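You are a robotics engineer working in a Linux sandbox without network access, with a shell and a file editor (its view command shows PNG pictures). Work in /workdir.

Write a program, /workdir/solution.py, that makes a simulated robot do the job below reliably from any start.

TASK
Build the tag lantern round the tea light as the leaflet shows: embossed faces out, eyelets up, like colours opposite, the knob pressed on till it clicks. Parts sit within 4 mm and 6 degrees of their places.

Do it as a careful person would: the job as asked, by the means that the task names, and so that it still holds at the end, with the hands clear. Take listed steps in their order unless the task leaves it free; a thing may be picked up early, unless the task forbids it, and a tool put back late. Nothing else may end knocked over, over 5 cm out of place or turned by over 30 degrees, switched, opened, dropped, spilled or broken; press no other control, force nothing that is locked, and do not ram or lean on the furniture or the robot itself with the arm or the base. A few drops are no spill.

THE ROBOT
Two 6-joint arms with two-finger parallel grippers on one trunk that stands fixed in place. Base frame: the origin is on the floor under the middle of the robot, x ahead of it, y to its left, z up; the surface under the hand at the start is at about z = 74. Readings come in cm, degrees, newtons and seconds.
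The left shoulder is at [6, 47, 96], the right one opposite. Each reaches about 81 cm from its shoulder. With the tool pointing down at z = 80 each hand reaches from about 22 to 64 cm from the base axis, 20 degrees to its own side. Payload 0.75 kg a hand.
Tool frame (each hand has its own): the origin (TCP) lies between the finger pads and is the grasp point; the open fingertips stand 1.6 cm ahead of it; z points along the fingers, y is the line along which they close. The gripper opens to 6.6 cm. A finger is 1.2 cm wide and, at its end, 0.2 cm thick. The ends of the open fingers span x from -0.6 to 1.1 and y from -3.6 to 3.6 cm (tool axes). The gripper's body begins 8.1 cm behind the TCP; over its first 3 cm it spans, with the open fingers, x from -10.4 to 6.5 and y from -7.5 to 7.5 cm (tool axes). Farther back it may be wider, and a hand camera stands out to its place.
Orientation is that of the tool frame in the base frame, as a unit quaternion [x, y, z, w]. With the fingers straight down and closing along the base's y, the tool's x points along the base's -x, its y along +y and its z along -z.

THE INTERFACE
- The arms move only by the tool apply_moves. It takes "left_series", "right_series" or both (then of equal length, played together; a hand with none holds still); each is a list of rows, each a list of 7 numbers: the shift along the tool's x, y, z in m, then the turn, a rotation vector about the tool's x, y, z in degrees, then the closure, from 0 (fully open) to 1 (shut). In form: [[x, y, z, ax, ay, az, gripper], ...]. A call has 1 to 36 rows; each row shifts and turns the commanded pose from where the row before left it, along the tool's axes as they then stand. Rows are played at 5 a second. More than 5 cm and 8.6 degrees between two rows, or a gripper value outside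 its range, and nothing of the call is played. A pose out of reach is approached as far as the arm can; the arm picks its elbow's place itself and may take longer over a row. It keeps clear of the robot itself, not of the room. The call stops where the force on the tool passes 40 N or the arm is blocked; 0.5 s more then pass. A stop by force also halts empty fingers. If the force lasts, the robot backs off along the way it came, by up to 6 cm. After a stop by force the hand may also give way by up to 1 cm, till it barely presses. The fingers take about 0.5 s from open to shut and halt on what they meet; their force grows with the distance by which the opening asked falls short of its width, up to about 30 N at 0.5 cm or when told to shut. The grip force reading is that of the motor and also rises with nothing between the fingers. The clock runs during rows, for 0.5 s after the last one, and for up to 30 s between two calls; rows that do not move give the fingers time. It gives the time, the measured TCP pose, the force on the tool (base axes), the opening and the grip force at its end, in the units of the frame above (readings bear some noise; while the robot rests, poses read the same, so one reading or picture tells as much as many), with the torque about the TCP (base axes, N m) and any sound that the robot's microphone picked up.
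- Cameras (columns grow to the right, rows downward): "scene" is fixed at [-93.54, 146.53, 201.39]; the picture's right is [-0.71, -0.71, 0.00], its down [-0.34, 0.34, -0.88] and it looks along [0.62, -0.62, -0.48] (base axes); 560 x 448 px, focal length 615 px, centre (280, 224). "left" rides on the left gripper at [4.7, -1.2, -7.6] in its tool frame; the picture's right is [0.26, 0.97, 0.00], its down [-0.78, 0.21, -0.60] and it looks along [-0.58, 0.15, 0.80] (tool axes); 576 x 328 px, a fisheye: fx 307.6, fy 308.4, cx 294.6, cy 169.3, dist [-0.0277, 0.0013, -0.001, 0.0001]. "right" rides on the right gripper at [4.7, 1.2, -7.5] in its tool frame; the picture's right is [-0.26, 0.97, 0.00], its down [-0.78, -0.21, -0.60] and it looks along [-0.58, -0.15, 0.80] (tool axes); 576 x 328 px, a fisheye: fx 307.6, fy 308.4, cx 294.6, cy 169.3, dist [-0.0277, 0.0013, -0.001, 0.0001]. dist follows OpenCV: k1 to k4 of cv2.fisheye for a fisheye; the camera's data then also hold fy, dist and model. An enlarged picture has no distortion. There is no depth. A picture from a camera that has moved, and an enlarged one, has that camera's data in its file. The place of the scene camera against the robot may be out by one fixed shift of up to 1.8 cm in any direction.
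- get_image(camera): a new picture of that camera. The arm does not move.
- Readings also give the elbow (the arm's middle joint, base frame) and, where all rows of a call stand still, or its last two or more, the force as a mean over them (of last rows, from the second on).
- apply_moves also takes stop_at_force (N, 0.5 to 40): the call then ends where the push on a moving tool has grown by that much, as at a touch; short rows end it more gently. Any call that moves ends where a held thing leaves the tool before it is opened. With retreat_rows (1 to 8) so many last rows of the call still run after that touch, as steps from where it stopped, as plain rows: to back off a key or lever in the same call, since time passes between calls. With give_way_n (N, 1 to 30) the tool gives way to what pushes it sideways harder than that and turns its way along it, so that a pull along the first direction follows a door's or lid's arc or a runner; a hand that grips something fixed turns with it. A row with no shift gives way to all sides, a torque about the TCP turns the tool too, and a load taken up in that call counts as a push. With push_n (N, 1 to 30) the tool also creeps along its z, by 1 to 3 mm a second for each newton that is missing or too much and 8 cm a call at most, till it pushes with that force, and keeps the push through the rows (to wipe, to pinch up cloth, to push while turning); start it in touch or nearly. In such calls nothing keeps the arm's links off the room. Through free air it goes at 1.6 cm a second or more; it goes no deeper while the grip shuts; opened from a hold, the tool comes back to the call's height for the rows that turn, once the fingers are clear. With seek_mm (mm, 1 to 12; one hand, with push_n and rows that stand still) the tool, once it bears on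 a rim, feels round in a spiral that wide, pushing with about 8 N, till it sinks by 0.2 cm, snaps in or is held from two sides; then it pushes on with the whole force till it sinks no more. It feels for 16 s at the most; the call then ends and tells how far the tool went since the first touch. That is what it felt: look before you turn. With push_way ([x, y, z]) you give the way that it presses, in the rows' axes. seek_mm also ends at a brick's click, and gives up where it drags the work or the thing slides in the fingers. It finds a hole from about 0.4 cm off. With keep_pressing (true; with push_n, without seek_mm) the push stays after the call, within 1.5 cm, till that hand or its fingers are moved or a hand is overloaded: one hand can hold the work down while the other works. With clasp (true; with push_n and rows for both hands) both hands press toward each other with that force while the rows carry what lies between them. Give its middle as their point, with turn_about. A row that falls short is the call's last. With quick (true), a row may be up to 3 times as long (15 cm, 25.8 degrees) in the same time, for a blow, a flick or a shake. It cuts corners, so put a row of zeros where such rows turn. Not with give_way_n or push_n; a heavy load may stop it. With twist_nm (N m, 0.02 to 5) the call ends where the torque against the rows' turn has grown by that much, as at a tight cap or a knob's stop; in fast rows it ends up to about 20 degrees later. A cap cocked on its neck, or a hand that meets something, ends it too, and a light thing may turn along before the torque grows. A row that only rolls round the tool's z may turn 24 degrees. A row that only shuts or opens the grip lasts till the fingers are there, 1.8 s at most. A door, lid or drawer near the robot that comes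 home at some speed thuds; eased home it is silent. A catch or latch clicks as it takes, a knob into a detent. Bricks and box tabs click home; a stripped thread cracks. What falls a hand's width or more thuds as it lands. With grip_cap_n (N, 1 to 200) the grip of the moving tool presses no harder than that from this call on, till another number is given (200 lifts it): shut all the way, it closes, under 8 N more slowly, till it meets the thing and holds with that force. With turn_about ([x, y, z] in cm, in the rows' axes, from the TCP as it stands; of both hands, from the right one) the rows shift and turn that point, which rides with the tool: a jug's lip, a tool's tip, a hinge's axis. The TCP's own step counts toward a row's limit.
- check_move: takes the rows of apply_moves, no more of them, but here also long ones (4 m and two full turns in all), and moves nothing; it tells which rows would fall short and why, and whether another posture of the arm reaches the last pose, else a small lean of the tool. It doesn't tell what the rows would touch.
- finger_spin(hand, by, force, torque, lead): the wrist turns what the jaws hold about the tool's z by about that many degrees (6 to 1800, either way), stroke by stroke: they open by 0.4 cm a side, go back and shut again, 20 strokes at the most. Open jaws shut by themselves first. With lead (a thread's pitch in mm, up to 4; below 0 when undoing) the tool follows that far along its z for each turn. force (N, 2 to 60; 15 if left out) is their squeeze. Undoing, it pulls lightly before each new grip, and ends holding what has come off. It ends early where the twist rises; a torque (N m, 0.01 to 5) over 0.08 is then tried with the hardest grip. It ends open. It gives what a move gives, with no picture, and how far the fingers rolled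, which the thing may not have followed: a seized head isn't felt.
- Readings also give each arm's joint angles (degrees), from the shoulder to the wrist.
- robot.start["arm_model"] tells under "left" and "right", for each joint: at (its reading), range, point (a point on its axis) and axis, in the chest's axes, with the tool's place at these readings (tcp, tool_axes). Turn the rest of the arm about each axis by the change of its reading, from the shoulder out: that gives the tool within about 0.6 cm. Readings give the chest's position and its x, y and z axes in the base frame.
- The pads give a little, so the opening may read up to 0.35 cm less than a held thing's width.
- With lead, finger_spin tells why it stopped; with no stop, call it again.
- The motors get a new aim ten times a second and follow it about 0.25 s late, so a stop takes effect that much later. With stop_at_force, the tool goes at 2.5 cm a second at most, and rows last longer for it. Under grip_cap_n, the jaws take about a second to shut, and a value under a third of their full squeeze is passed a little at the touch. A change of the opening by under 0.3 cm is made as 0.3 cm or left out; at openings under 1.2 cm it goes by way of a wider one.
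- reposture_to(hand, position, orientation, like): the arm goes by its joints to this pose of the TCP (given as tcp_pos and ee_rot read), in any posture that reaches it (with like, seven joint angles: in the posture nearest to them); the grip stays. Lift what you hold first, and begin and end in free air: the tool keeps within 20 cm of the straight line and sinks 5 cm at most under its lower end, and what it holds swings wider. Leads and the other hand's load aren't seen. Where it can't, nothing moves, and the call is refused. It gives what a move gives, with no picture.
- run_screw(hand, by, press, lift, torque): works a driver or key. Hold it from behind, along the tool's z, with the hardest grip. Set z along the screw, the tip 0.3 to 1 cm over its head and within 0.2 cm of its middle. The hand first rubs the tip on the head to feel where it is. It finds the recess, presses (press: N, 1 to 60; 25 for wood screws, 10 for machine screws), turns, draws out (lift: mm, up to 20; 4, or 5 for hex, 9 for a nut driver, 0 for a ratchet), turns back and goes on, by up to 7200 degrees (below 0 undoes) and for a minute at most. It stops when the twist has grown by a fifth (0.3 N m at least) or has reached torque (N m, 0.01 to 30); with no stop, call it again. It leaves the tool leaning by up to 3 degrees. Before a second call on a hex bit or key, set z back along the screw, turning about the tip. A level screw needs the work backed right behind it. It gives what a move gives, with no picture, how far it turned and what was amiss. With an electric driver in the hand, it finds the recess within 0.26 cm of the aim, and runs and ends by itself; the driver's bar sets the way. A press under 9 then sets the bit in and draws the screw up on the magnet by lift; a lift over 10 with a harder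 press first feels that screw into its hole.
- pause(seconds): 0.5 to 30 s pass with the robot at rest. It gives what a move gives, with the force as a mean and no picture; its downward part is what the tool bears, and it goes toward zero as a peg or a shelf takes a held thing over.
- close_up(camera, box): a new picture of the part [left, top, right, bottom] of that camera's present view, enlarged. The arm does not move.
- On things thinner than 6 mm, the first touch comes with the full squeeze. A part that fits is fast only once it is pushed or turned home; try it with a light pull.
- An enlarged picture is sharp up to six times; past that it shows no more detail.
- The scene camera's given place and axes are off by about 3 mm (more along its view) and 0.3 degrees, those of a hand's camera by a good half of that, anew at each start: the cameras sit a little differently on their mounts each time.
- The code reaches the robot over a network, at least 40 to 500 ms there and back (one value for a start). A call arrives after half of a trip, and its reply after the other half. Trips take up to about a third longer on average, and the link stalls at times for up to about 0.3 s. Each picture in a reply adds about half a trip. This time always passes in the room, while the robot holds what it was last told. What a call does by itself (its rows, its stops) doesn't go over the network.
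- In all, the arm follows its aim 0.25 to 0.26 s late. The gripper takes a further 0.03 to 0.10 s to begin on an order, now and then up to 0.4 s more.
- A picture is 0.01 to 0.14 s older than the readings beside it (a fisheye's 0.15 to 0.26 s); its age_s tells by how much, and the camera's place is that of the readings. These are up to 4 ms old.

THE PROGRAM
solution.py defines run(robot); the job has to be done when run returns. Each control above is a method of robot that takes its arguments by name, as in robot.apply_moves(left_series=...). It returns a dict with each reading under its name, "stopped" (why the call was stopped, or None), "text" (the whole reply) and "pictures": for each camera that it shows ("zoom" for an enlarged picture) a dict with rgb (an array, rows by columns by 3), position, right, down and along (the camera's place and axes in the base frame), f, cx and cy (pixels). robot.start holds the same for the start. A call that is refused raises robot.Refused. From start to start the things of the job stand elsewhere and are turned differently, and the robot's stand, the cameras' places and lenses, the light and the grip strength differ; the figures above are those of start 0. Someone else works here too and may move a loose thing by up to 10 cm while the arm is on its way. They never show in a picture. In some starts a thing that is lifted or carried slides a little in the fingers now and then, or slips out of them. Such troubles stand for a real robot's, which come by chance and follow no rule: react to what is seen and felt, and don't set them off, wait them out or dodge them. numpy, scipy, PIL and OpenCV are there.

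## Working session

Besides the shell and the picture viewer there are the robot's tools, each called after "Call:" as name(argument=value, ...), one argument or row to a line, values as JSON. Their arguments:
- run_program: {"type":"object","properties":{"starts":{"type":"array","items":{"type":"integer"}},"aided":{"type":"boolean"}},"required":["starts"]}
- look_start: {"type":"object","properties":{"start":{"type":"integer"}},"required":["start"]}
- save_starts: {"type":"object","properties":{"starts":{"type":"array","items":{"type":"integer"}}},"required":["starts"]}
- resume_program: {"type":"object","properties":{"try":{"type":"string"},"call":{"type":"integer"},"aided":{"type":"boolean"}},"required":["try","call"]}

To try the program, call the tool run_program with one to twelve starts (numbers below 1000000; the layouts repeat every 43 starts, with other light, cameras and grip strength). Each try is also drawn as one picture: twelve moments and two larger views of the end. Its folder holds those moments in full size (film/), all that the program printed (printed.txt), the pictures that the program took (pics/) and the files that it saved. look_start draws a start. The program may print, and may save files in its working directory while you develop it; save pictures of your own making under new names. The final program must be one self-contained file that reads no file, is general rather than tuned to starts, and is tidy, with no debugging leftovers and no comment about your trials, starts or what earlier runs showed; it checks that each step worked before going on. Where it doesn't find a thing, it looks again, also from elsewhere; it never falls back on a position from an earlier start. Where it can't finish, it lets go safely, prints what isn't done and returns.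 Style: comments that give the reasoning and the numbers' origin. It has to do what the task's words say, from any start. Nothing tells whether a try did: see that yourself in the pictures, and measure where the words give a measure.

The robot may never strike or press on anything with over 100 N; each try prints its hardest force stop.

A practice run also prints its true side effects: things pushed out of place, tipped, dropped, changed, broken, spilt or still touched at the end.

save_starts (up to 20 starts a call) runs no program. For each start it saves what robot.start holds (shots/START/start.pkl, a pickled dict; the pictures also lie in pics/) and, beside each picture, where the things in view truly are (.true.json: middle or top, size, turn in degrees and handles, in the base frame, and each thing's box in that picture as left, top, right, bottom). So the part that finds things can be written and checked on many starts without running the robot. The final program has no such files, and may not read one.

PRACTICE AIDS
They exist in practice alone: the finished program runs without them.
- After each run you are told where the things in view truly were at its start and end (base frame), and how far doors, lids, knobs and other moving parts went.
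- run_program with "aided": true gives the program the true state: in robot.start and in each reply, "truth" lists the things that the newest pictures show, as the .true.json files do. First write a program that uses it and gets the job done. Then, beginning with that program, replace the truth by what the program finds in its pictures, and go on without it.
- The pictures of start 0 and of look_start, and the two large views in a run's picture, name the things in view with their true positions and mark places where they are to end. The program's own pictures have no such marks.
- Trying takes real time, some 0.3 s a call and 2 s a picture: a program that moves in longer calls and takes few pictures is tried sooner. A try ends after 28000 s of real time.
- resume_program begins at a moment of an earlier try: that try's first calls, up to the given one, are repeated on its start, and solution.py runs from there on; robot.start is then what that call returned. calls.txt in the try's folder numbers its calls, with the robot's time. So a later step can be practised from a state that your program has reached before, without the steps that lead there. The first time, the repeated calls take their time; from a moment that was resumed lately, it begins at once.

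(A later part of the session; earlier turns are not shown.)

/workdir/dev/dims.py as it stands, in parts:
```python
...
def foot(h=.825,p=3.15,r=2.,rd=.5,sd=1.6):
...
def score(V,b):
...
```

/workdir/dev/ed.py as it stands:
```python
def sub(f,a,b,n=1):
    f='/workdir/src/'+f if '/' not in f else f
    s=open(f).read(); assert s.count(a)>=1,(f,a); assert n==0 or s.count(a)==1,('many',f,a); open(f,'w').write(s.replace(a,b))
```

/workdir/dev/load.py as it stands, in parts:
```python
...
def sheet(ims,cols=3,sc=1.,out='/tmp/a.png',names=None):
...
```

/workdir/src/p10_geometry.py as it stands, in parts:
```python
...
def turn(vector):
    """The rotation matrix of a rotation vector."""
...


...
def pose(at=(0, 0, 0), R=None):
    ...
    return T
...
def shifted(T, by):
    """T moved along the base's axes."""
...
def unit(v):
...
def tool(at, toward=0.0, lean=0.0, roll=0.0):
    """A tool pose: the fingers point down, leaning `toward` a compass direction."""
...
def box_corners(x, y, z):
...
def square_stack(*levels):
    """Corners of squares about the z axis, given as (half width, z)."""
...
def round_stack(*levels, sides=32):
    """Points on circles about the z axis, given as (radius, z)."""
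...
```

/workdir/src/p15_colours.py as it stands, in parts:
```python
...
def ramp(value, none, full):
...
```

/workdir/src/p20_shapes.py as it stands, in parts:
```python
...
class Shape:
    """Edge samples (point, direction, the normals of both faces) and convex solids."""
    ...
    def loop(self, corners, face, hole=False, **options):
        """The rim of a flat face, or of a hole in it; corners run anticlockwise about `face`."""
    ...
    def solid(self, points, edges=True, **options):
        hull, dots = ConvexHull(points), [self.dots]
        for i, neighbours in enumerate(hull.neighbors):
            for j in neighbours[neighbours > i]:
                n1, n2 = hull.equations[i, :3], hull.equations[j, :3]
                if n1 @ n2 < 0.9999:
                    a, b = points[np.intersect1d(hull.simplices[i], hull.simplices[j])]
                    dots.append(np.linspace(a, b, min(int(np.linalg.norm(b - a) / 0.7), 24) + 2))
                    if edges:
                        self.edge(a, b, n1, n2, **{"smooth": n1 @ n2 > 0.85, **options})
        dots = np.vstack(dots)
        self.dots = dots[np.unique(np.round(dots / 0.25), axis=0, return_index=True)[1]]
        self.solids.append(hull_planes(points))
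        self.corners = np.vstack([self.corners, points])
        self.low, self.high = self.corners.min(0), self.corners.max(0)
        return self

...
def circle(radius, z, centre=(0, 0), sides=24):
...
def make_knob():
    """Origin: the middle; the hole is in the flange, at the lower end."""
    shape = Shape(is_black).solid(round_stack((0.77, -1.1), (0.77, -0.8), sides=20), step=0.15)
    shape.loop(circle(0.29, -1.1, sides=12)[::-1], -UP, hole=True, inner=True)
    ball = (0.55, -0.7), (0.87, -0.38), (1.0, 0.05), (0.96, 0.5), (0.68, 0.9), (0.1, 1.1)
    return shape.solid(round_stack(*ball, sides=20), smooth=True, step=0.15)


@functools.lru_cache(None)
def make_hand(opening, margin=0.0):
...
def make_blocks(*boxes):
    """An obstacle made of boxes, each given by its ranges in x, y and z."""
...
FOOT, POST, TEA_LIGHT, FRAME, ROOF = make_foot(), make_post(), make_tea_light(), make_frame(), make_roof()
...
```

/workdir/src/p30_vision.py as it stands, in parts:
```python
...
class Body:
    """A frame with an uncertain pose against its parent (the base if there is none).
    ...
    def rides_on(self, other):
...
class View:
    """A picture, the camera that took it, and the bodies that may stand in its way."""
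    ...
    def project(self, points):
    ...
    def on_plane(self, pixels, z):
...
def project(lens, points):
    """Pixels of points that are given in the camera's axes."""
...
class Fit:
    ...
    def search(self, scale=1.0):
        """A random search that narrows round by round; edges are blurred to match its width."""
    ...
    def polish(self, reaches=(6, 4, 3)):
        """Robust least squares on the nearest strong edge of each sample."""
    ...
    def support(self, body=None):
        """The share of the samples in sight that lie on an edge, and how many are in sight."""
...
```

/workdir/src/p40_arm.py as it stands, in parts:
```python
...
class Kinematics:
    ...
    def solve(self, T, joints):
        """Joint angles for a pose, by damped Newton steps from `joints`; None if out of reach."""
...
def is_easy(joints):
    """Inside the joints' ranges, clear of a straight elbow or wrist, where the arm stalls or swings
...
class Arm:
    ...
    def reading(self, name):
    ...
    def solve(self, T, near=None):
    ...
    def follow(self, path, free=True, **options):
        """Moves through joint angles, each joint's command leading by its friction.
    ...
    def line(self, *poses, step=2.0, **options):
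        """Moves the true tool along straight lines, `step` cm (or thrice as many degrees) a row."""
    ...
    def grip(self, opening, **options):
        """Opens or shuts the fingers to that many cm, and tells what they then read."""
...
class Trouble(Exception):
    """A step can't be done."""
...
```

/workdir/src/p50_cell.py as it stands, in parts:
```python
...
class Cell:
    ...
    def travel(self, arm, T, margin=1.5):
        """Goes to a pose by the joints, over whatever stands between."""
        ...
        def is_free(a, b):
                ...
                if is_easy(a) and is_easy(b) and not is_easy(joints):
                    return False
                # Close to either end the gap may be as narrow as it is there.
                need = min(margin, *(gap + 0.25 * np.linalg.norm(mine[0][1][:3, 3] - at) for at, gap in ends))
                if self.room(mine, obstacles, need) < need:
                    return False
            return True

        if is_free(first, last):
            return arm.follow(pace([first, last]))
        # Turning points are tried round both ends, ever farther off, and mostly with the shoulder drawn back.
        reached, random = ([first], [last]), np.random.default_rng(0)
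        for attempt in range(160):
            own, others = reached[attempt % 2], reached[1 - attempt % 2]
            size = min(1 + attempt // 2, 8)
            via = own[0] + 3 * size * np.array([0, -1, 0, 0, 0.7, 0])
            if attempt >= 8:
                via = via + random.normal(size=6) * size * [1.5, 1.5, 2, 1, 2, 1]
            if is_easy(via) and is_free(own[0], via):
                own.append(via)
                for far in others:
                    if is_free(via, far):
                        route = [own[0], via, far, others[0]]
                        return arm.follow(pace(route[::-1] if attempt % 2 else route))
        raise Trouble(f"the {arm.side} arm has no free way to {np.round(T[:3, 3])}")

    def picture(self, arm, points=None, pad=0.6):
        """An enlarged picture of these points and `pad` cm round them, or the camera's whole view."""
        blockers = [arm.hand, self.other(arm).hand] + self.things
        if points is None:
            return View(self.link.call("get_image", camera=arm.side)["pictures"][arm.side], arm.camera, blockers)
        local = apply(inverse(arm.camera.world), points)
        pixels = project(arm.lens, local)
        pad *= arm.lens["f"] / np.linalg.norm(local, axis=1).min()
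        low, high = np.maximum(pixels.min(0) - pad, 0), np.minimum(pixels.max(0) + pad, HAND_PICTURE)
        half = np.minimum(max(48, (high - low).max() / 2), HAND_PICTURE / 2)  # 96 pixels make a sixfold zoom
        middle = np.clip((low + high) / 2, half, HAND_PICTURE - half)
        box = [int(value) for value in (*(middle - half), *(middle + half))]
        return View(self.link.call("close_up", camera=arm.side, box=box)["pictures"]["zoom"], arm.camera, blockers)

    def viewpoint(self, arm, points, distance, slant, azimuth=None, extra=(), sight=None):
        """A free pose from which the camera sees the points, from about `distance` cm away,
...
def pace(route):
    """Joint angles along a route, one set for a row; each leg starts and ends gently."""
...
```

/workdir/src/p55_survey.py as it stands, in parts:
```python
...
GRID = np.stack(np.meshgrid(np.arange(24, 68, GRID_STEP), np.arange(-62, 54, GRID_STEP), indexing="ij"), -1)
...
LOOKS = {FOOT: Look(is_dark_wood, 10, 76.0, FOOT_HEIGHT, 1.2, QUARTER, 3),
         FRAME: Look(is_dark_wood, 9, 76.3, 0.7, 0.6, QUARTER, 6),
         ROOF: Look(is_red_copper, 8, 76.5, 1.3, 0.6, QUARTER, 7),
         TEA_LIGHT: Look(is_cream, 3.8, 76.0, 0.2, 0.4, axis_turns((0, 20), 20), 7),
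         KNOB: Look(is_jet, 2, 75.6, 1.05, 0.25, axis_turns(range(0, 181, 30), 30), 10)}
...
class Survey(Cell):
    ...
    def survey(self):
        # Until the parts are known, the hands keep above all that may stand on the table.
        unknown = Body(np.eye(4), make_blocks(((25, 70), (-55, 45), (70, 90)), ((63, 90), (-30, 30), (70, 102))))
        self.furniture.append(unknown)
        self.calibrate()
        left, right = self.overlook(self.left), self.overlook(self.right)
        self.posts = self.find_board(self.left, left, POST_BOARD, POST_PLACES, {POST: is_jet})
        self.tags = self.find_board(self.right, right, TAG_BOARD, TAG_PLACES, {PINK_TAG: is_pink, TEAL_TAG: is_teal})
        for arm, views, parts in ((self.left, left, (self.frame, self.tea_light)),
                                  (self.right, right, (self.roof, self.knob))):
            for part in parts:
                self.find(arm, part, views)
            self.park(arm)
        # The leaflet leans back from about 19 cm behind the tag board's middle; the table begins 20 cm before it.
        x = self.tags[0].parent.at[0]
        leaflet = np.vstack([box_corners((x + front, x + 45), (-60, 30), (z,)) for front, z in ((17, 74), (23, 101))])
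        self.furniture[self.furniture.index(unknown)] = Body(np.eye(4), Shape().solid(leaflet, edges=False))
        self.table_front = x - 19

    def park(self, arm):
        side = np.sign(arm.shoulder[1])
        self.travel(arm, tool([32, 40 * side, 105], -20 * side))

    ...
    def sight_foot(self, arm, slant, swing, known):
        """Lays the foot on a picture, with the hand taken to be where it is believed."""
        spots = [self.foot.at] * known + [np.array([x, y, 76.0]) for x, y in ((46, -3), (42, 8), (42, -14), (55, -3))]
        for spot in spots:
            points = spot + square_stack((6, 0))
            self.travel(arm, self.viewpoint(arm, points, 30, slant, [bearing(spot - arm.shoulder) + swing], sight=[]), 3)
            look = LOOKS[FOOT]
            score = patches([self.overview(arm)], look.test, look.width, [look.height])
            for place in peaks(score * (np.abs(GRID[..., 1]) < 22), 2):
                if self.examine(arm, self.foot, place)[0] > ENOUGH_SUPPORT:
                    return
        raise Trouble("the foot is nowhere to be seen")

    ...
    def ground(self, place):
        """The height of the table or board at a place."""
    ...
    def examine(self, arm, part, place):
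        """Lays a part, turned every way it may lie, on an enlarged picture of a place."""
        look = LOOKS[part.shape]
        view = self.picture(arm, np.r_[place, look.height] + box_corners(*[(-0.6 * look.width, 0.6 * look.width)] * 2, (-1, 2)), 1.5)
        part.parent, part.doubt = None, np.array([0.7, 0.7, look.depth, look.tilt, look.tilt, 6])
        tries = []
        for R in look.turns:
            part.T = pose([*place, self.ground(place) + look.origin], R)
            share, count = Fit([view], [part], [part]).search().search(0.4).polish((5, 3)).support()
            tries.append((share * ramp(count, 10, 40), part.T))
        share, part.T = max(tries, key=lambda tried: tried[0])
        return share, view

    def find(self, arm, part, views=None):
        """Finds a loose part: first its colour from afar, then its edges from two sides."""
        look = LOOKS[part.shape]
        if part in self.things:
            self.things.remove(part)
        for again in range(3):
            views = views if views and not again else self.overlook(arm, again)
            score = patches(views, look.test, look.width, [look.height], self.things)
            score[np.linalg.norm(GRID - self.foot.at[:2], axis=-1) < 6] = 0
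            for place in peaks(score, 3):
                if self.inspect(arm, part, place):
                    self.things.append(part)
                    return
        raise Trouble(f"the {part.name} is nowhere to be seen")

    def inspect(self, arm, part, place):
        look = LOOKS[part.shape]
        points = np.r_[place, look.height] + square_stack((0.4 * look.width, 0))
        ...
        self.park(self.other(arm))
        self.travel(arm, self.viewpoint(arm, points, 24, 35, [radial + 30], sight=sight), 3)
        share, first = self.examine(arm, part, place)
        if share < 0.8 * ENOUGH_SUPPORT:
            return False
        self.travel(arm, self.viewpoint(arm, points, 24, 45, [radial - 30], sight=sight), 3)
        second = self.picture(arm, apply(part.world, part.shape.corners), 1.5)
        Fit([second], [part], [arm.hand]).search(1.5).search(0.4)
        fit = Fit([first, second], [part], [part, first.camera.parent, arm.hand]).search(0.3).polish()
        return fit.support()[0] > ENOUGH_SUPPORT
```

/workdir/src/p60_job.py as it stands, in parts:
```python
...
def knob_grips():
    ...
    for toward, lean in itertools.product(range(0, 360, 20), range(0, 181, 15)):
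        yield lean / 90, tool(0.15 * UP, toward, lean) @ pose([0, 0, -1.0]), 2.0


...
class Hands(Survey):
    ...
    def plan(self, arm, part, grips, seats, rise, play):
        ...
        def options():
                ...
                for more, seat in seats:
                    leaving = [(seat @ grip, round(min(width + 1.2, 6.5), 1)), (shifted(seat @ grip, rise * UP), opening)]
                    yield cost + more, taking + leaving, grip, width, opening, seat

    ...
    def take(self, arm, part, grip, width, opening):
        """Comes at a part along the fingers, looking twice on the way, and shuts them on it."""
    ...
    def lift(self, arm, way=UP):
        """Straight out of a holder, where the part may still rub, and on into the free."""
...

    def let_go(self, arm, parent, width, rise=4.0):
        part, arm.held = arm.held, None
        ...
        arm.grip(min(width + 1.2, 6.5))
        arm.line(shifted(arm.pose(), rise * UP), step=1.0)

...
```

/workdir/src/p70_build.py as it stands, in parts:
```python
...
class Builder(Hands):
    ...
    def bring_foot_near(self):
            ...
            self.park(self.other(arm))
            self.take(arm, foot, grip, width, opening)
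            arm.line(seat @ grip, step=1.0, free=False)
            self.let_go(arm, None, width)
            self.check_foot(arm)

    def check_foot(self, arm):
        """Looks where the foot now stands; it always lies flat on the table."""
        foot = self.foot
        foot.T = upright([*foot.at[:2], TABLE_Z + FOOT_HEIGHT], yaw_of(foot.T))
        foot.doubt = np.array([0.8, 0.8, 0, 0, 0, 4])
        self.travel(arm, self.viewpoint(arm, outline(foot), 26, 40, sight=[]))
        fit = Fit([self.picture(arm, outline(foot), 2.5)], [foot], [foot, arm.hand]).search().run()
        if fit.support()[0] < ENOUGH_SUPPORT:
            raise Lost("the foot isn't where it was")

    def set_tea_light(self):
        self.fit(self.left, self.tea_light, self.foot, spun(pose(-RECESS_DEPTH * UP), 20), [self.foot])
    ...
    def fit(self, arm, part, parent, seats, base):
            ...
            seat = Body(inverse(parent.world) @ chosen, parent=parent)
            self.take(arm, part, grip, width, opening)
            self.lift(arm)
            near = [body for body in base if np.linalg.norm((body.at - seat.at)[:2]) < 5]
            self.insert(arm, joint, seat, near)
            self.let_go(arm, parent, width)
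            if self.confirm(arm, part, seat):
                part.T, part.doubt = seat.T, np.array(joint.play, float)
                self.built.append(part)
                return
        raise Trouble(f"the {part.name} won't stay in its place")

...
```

```bash
cd /workdir; cat > dev/b6.py <<'E'
from load import *
o=pickle.load(open('/workdir/runs/013_start10/out.pkl','rb'))
ims=[]
for k in range(4,8):
    nm,c,p,T,M,side=o[k]; print(nm,c,T[:3,3],p['f'],p['rgb'].shape)
    v=View(p,Body(M,parent=Body(T))); eye=v.camera.at
    dark=cv2.blur((p['rgb'].max(-1)<95).astype('f4'),(41,41)); y,x=np.mean(np.nonzero(dark>.95*dark.max()),1)
    P=v.on_plane(np.array([x,y]),75.0); d=np.linalg.norm(P-eye); print(P,d,eye)
    w=unit(P-eye); a=unit(np.cross(w,UP)); b=np.cross(w,a)
    g=np.arange(-1.6,1.6,1/140); X,Y=np.meshgrid(g,g); u=v.project(P+X[...,None]*a+Y[...,None]*b).astype('f4')-.5
    im=cv2.remap((p['rgb']/255.)**.6*255,u[...,0],u[...,1],cv2.INTER_CUBIC).clip(0,255)[:,:,::-1].astype('u1').copy()
    for i in range(-7,8):
        for j in range(-7,8): cv2.circle(im,(224+28*i,224+28*j),2 if i%5==0 and j%5==0 else 1,(0,0,255),-1)
    ims.append(im)
sheet(ims,4)
E
cd dev; python b6.py
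```

```text
roof knob [[  0.99   0.14   0.    42.  ]
 [ -0.14   0.99   0.   -48.1 ]
 [  0.     0.     1.    75.  ]
 [  0.     0.     0.     1.  ]] [ 41.46 -47.93  82.11] 1558.9 (576, 576, 3)
[ 41.42 -48.63  75.  ] 15.541641774919606 [ 36.74 -46.49  89.67]
roof knob [[  0.99   0.14   0.    42.  ]
 [ -0.14   0.99   0.   -48.1 ]
 [  0.     0.     1.    75.  ]
 [  0.     0.     0.     1.  ]] [ 38.51 -44.72  79.27] 1485.3 (576, 576, 3)
[ 41.47 -48.73  75.  ] 15.535206981986471 [ 33.64 -40.24  85.4 ]
roof knob [[  0.99   0.14   0.    42.  ]
 [ -0.14   0.99   0.   -48.1 ]
 [  0.     0.     1.    75.  ]
 [  0.     0.     0.     1.  ]] [ 38.63 -50.53  80.45] 1418.3 (576, 576, 3)
[ 41.79 -48.81  75.  ] 15.057255101487723 [ 32.02 -55.04  84.62]
roof knob [[  0.99   0.14   0.    42.  ]
 [ -0.14   0.99   0.   -48.1 ]
 [  0.     0.     1.    75.  ]
 [  0.     0.     0.     1.  ]] [ 37.3  -49.57  79.81] 1373.0 (576, 576, 3)
[ 41.92 -49.45  75.  ] 15.397440901230178 [ 29.04 -49.32  83.43]
```

View /tmp/a.png

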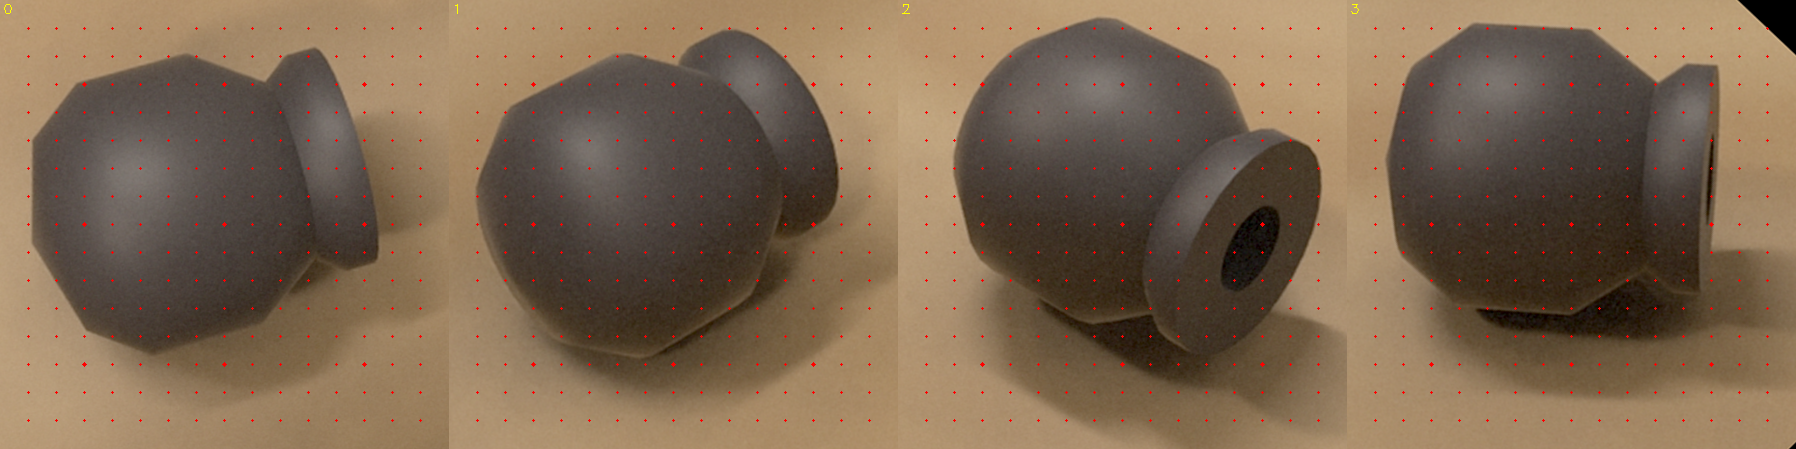

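```bash
cd /workdir/dev && python - <<'E'
from ed import sub
s=open('/workdir/src/p20_shapes.py').read()
a=s.index('    shape = Shape(is_black).solid(round_stack((0.77'); b=s.index('@functools')
s=s[:a]+'''    shape = Shape(is_black).solid(round_stack((0.8, -1.1), (0.8, -0.9), (0.66, -0.7), sides=20), step=0.15)
    shape.loop(circle(0.3, -1.1, sides=12)[::-1], -UP, hole=True, inner=True)
    ball = (0.66, -0.7), (1.0, -0.2), (1.0, 0.6), (0.65, 1.0), (0.02, 1.1)
    return shape.solid(round_stack(*ball, sides=20), smooth=True, step=0.15)


'''+s[b:]
s=s.replace('n1 @ n2 > 0.85','n1 @ n2 > 0.75')
open('/workdir/src/p20_shapes.py','w').write(s)
s=open('/workdir/src/p50_cell.py').read()
a=s.index('        if is_free(first, last):'); b=s.index('    def picture(')
s=s[:a]+'''        if is_free(first, last):
            return arm.follow(pace([first, last]))
        # Routes grow from both ends until two of them meet: first up, then back along the fingers, then anyhow.
        routes, random = ([[first]], [[last]]), np.random.default_rng(0)
        for attempt in range(240):
            own, others = routes[attempt % 2], routes[1 - attempt % 2]
            stage = attempt // 2
            route = own[-1] if stage < 6 else own[random.integers(len(own))]
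            here = arm.pose(route[-1])
            step = -5 * here[:3, 2] if stage % 2 else 6 * UP
            if stage >= 6:
                step, here = step + random.normal(size=3) * 5, here @ pose(R=turn(random.normal(size=3) * 12))
            via = arm.solve(shifted(here, step), route[-1])
            if via is not None and is_easy(via) and is_free(route[-1], via):
                own.append(route + [via])
                for far in others[::-1][:4]:
                    if is_free(via, far[-1]):
                        route = own[-1] + far[::-1]
                        return arm.follow(pace(route[::-1] if attempt % 2 else route))
        raise Trouble(f"the {arm.side} arm has no free way to {np.round(T[:3, 3])}")

'''+s[b:]
open('/workdir/src/p50_cell.py','w').write(s)

s=open('/workdir/src/p55_survey.py').read()
a=s.index('        part.parent, part.doubt = None, np.array'); b=s.index('    def find(self')
s=s[:a]+'''        part.parent = None
        return self.try_turns([view], part, [*place, self.ground(place) + look.origin]), view

    def try_turns(self, views, part, at):
        look, tries = LOOKS[part.shape], []
        part.doubt = np.array([0.7, 0.7, look.depth, look.tilt, look.tilt, 6])
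        for R in look.turns:
            part.T = pose(at, R)
            share, count = Fit(views, [part], [part]).search().search(0.4).polish((5, 3)).support()
            tries.append((share * ramp(count, 10, 40), part.T))
        share, part.T = max(tries, key=lambda tried: tried[0])
        return share

'''+s[b:]
open('/workdir/src/p55_survey.py','w').write(s)
sub('p55_survey.py','''        for arm, views, parts in ((self.left, left, (self.frame, self.tea_light)),
                                  (self.right, right, (self.roof, self.knob))):
            for part in parts:
                self.find(arm, part, views)
            self.park(arm)
''','')
sub('p55_survey.py','''        self.table_front = x - 19
''','''        self.table_front = x - 19
        self.find(self.left, self.frame, left)
        self.find(self.left, self.tea_light, left)
        self.find(self.right, self.roof, right)
''')
sub('p55_survey.py','''        self.furniture[self.furniture.index(unknown)] = Body(np.eye(4), Shape().solid(leaflet, edges=False))
''','''        self.furniture.append(Body(np.eye(4), Shape().solid(leaflet, edges=False)))
        self.furniture.remove(unknown)
''')
sub('p55_survey.py','''        self.travel(arm, self.viewpoint(arm, points, 24, 35, [radial + 30], sight=sight), 3)''','''        # The part may reach 7 cm above the table, and so may others that are yet to be found.
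        low = [(make_blocks(((20, 70), (-62, 50), (70, 81))), np.eye(4))]
        distance = 15 + look.width
        self.travel(arm, self.viewpoint(arm, points, distance, 35, [radial + 25], low, sight), 3)''')
sub('p55_survey.py','''        self.travel(arm, self.viewpoint(arm, points, 24, 45, [radial - 30], sight=sight), 3)''','''        self.travel(arm, self.viewpoint(arm, points, distance, 55, [radial - 25], low, sight), 3)''')
sub('p55_survey.py','''        Fit([second], [part], [arm.hand]).search(1.5).search(0.4)
''','''        Fit([second], [part], [arm.hand]).search(1.5).search(0.4)
        self.try_turns([first, second], part, part.at)
''')
sub('p55_survey.py','''            score[np.linalg.norm(GRID - self.foot.at[:2], axis=-1) < 6] = 0
''','''            if part is not self.foot:
                score[np.linalg.norm(GRID - self.foot.at[:2], axis=-1) < 6] = 0
''')
sub('p55_survey.py','''        if part in self.things:
            self.things.remove(part)
''','''        self.things = [body for body in self.things if not body.rides_on(part)]
''')
sub('p60_job.py','''                    leaving = [(seat @ grip, round(min(width + 1.2, 6.5), 1)), (shifted(seat @ grip, rise * UP), opening)]
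''','''                    loose = round(min(width + 1.2, 6.5), 1)
                    leaving = [(seat @ grip, loose), (seat @ grip @ pose([0, 0, -5]), loose),
                               (shifted(seat @ grip, rise * UP), round(width, 1))]
''')
sub('p60_job.py','def let_go(self, arm, parent, width, rise=4.0):','def let_go(self, arm, parent, width):')
sub('p60_job.py','arm.line(shifted(arm.pose(), rise * UP), step=1.0)','arm.line(arm.pose() @ pose([0, 0, -5]), step=1.0)')
sub('p60_job.py','tool(0.15 * UP, toward, lean)','tool(0.2 * UP, toward, lean)')
sub('p70_build.py','''            self.take(arm, foot, grip, width, opening)
            arm.line(seat @ grip, step=1.0, free=False)
            self.let_go(arm, None, width)
            self.check_foot(arm)
''','''            try:
                self.take(arm, foot, grip, width, opening)
                arm.line(seat @ grip, step=1.0, free=False)
                self.let_go(arm, None, width)
                self.check_foot(arm)
            except Lost as trouble:
                print(f"{trouble}; looking for it")
                self.back_off(arm)
                self.sight_foot(arm, 35, 0, True)
                self.check_foot(arm)

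    def back_off(self, arm):
        if arm.reading("opening") < 6:
            arm.grip(min(arm.reading("opening") + 1.5, 6.5))
        arm.line(arm.pose() @ pose([0, 0, -4]), step=1.0, free=False)
''')
sub('p70_build.py','''            self.take(arm, part, grip, width, opening)
            self.lift(arm)
''','''            try:
                self.take(arm, part, grip, width, opening)
            except Lost as trouble:
                print(f"{trouble}; looking for it")
                self.back_off(arm)
                self.find(arm, part)
                continue
            self.lift(arm)
''')
sub('p55_survey.py','''        self.things = [body for body in self.things if not body.rides_on(part)]
''','''        if part in self.things:
            self.things.remove(part)
''')
sub('p55_survey.py','''            look = LOOKS[FOOT]
''','''            look = LOOKS[FOOT]
''')
sub('p55_survey.py','''        view = self.picture(arm, np.r_[place, look.height] + box_corners(*[(-0.6 * look.width, 0.6 * look.width)] * 2, (-1, 2)), 1.5)
''','''        half = 0.6 * look.width
        view = self.picture(arm, np.r_[place, look.height] + square_stack((half, -1), (half, 2)), 1.5)
''')
E
python -c "import dev" && rm -f log.txt moves.txt
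```

```text
(no output)
```

Call:
run_program(
  starts=[1,7,10],
  aided=true,
)

```text
start 1: the program ran to its end; ended at 1025 s after 539 calls; force stops 0; side effects: none; picture: runs/023_start1/film.png
truly, at the start (base frame, cm): lantern foot middle [50.5, 1.0, 75.1], turned -37.0 degrees; battery tea light middle [51.9, 12.1, 76.3], turned 124.0 degrees; grooved post middle [63.2, 34.3, 81.5], turned -96.0 degrees; grooved post middle [62.6, 28.4, 81.5], turned -96.0 degrees; grooved post middle [62.0, 22.4, 81.5], turned -96.0 degrees; grooved post middle [61.5, 16.4, 81.5], turned -96.0 degrees; pink pierced tag middle [54.0, -23.0, 80.2], turned -90.0 degrees; teal pierced tag middle [54.0, -34.0, 80.2], turned -90.0 degrees; pink pierced tag middle [60.0, -34.0, 80.2], turned -90.0 degrees; teal pierced tag middle [60.0, -23.0, 80.2], turned -90.0 degrees; lantern top frame middle [48.7, 34.2, 76.1], turned 45.0 degrees; copper roof middle [47.6, -16.9, 77.5], turned -84.0 degrees; roof knob middle [47.5, -43.1, 75.1], turned 136.0 degrees; lantern tag board middle [50.0, -28.5, 75.5], turned -90.0 degrees
truly, at the end (base frame, cm): lantern foot middle [37.7, -3.9, 75.1], turned -78.0 degrees; battery tea light middle [37.6, -3.8, 77.5], turned 140.0 degrees; grooved post middle [33.9, -1.5, 81.3], turned -168.0 degrees; grooved post middle [40.1, -0.1, 81.3], turned -168.0 degrees; grooved post middle [35.2, -7.6, 81.3], turned -168.0 degrees; grooved post middle [41.5, -6.5, 81.3], turned -168.0 degrees; pink pierced tag middle [40.8, -3.3, 81.6], turned 102.0 degrees; teal pierced tag middle [53.8, -34.0, 80.2], turned -90.0 degrees; pink pierced tag middle [34.6, -4.6, 81.6], turned -78.0 degrees; teal pierced tag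 middle [37.9, -4.4, 82.3], turned -161.0 degrees; lantern top frame middle [48.2, 34.3, 76.1], turned 44.0 degrees; copper roof middle [47.4, -16.9, 77.5], turned -84.0 degrees; roof knob middle [47.5, -43.1, 75.1], turned 136.0 degrees; lantern tag board middle [49.8, -28.5, 75.5], turned -90.0 degrees; lantern post board middle [53.3, 26.3, 75.1], turned -96.0 degrees
the tag isn't where it was; looking for it

start 7: the program ran to its end; ended at 263 s after 113 calls; force stops 0; side effects: none; picture: runs/023_start7/film.png
truly, at the start (base frame, cm): lantern foot middle [34.9, -2.2, 75.1], turned 35.0 degrees; battery tea light middle [47.2, 12.3, 76.3], turned -179.0 degrees; grooved post middle [48.5, 35.5, 81.5], turned -90.0 degrees; grooved post middle [48.5, 29.5, 81.5], turned -90.0 degrees; grooved post middle [48.5, 23.5, 81.5], turned -90.0 degrees; grooved post middle [48.5, 17.5, 81.5], turned -90.0 degrees; pink pierced tag middle [42.7, -21.2, 80.2], turned -86.0 degrees; teal pierced tag middle [43.4, -32.2, 80.2], turned -86.0 degrees; pink pierced tag middle [49.4, -31.8, 80.2], turned -86.0 degrees; teal pierced tag middle [48.7, -20.8, 80.2], turned -86.0 degrees; lantern top frame middle [41.2, 39.7, 75.5], turned 94.0 degrees; copper roof middle [33.6, -16.3, 77.5], turned 112.0 degrees; roof knob middle [35.1, -29.3, 75.9], turned 141.0 degrees; lantern tag board middle [39.1, -27.0, 75.5], turned -86.0 degrees; lantern post board middle [40.0, 26.5, 75.1], turned -90.0 degrees; lantern leaflet middle [71.4, -2.6, 87.3], turned -76.0 degrees
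truly, at the end (base frame, cm): lantern foot middle [34.2, -4.1, 75.1], turned 11.0 degrees; battery tea light middle [34.2, -4.2, 77.5], turned 48.0 degrees; grooved post middle [48.5, 35.5, 81.5], turned -90.0 degrees; grooved post middle [48.5, 29.5, 81.5], turned -90.0 degrees; grooved post middle [48.5, 23.5, 81.5], turned -90.0 degrees; grooved post middle [48.5, 17.5, 81.5], turned -90.0 degrees; pink pierced tag middle [42.7, -21.2, 80.2], turned -86.0 degrees; teal pierced tag middle [43.4, -32.2, 80.2], turned -86.0 degrees; pink pierced tag middle [49.4, -31.8, 80.2], turned -86.0 degrees; teal pierced tag middle [48.7, -20.8, 80.2], turned -86.0 degrees; lantern top frame middle [41.2, 39.7, 75.5], turned 94.0 degrees; copper roof middle [33.6, -16.3, 77.5], turned 112.0 degrees; roof knob middle [35.1, -29.3, 75.9], turned 141.0 degrees; lantern tag board middle [39.1, -27.0, 75.5], turned -86.0 degrees; lantern post board middle [40.0, 26.5, 75.1], turned -90.0 degrees; lantern leaflet middle [71.4, -2.6, 87.3], turned -76.0 degrees

start 10: the program ran to its end; ended at 350 s after 226 calls; force stops 0; side effects: lantern light is still touched; picture: runs/023_start10/film.png
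truly, at the start (base frame, cm): lantern foot middle [38.7, -4.3, 75.1], turned 88.0 degrees; battery tea light middle [45.5, 23.1, 76.6], turned 59.0 degrees; grooved post middle [56.0, 34.8, 81.5], turned -86.0 degrees; grooved post middle [56.4, 28.8, 81.5], turned -86.0 degrees; grooved post middle [56.8, 22.8, 81.5], turned -86.0 degrees; grooved post middle [57.2, 16.9, 81.5], turned -86.0 degrees; pink pierced tag middle [49.0, -23.0, 80.2], turned -90.0 degrees; teal pierced tag middle [49.0, -34.0, 80.2], turned -90.0 degrees; pink pierced tag middle [55.0, -34.0, 80.2], turned -90.0 degrees; teal pierced tag middle [55.0, -23.0, 80.2], turned -90.0 degrees; lantern top frame middle [42.4, 37.7, 75.6], turned -155.0 degrees; copper roof middle [33.8, -32.2, 77.5], turned -159.0 degrees; roof knob middle [42.0, -48.1, 75.0], turned -8.0 degrees; lantern tag board middle [45.0, -28.5, 75.5], turned -90.0 degrees; lantern post board middle [48.1, 25.3, 75.1], turned -86.0 degrees; lantern leaflet middle [76.7, -5.0, 87.3], turned -92.0 degrees
truly, at the end (base frame, cm): lantern foot middle [36.5, -6.0, 75.1], turned 100.0 degrees; battery tea light middle [36.6, -6.0, 78.4], turned 68.0 degrees; grooved post middle [56.0, 34.8, 81.5], turned -86.0 degrees; grooved post middle [56.4, 28.8, 81.5], turned -86.0 degrees; grooved post middle [56.8, 22.8, 81.5], turned -86.0 degrees; grooved post middle [57.2, 16.9, 81.5], turned -86.0 degrees; pink pierced tag middle [49.0, -23.0, 80.2], turned -90.0 degrees; teal pierced tag middle [49.0, -34.0, 80.2], turned -90.0 degrees; pink pierced tag middle [55.0, -34.0, 80.2], turned -90.0 degrees; teal pierced tag middle [55.0, -23.0, 80.2], turned -90.0 degrees; lantern top frame middle [42.4, 37.7, 75.6], turned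 -155.0 degrees; copper roof middle [33.8, -32.2, 77.5], turned -159.0 degrees; roof knob middle [42.0, -48.1, 75.0], turned -8.0 degrees; lantern tag board middle [45.0, -28.5, 75.5], turned -90.0 degrees; lantern post board middle [48.1, 25.3, 75.1], turned -86.0 degrees; lantern leaflet middle [76.7, -5.0, 87.3], turned -92.0 degrees
the tea light isn't where it was; looking for it
```

```bash
cd /workdir && ls && wc -l src/*.py dev/*.py && ls runs | tail -8 && cat solution.py
```

```text
dev
log.txt
mont.py
pics
runs
shots
solution.py
src
start0
   116 src/p10_geometry.py
    63 src/p15_colours.py
   231 src/p20_shapes.py
   252 src/p30_vision.py
   264 src/p40_arm.py
   173 src/p50_cell.py
   238 src/p55_survey.py
   180 src/p60_job.py
   205 src/p70_build.py
    25 dev/a1.py
    16 dev/a2.py
    12 dev/a3.py
    15 dev/a4.py
     8 dev/a5.py
    15 dev/a6.py
     5 dev/a7.py
     6 dev/b1.py
    16 dev/b2.py
    28 dev/b3.py
    23 dev/b4.py
    19 dev/b5.py
    15 dev/b6.py
   103 dev/dev.py
    78 dev/dims.py
    15 dev/e1.py
    16 dev/e2.py
     3 dev/ed.py
   110 dev/exp.py
    45 dev/fit0.py
    70 dev/lib0.py
    52 dev/lib1.py
    30 dev/load.py
     7 dev/meas.py
    13 dev/t1.py
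    14 dev/t2.py
    14 dev/t3.py
    14 dev/t4.py
    12 dev/truths.py
  2521 total
021_start23
021_start7
022_start1
022_start10
022_start7
023_start1
023_start10
023_start7
import sys; sys.path.insert(0,'/workdir/dev')
from dev import *
def run(robot):
    try:
        c=Builder(robot); c.build()
    except Exception: log(traceback.format_exc())
```

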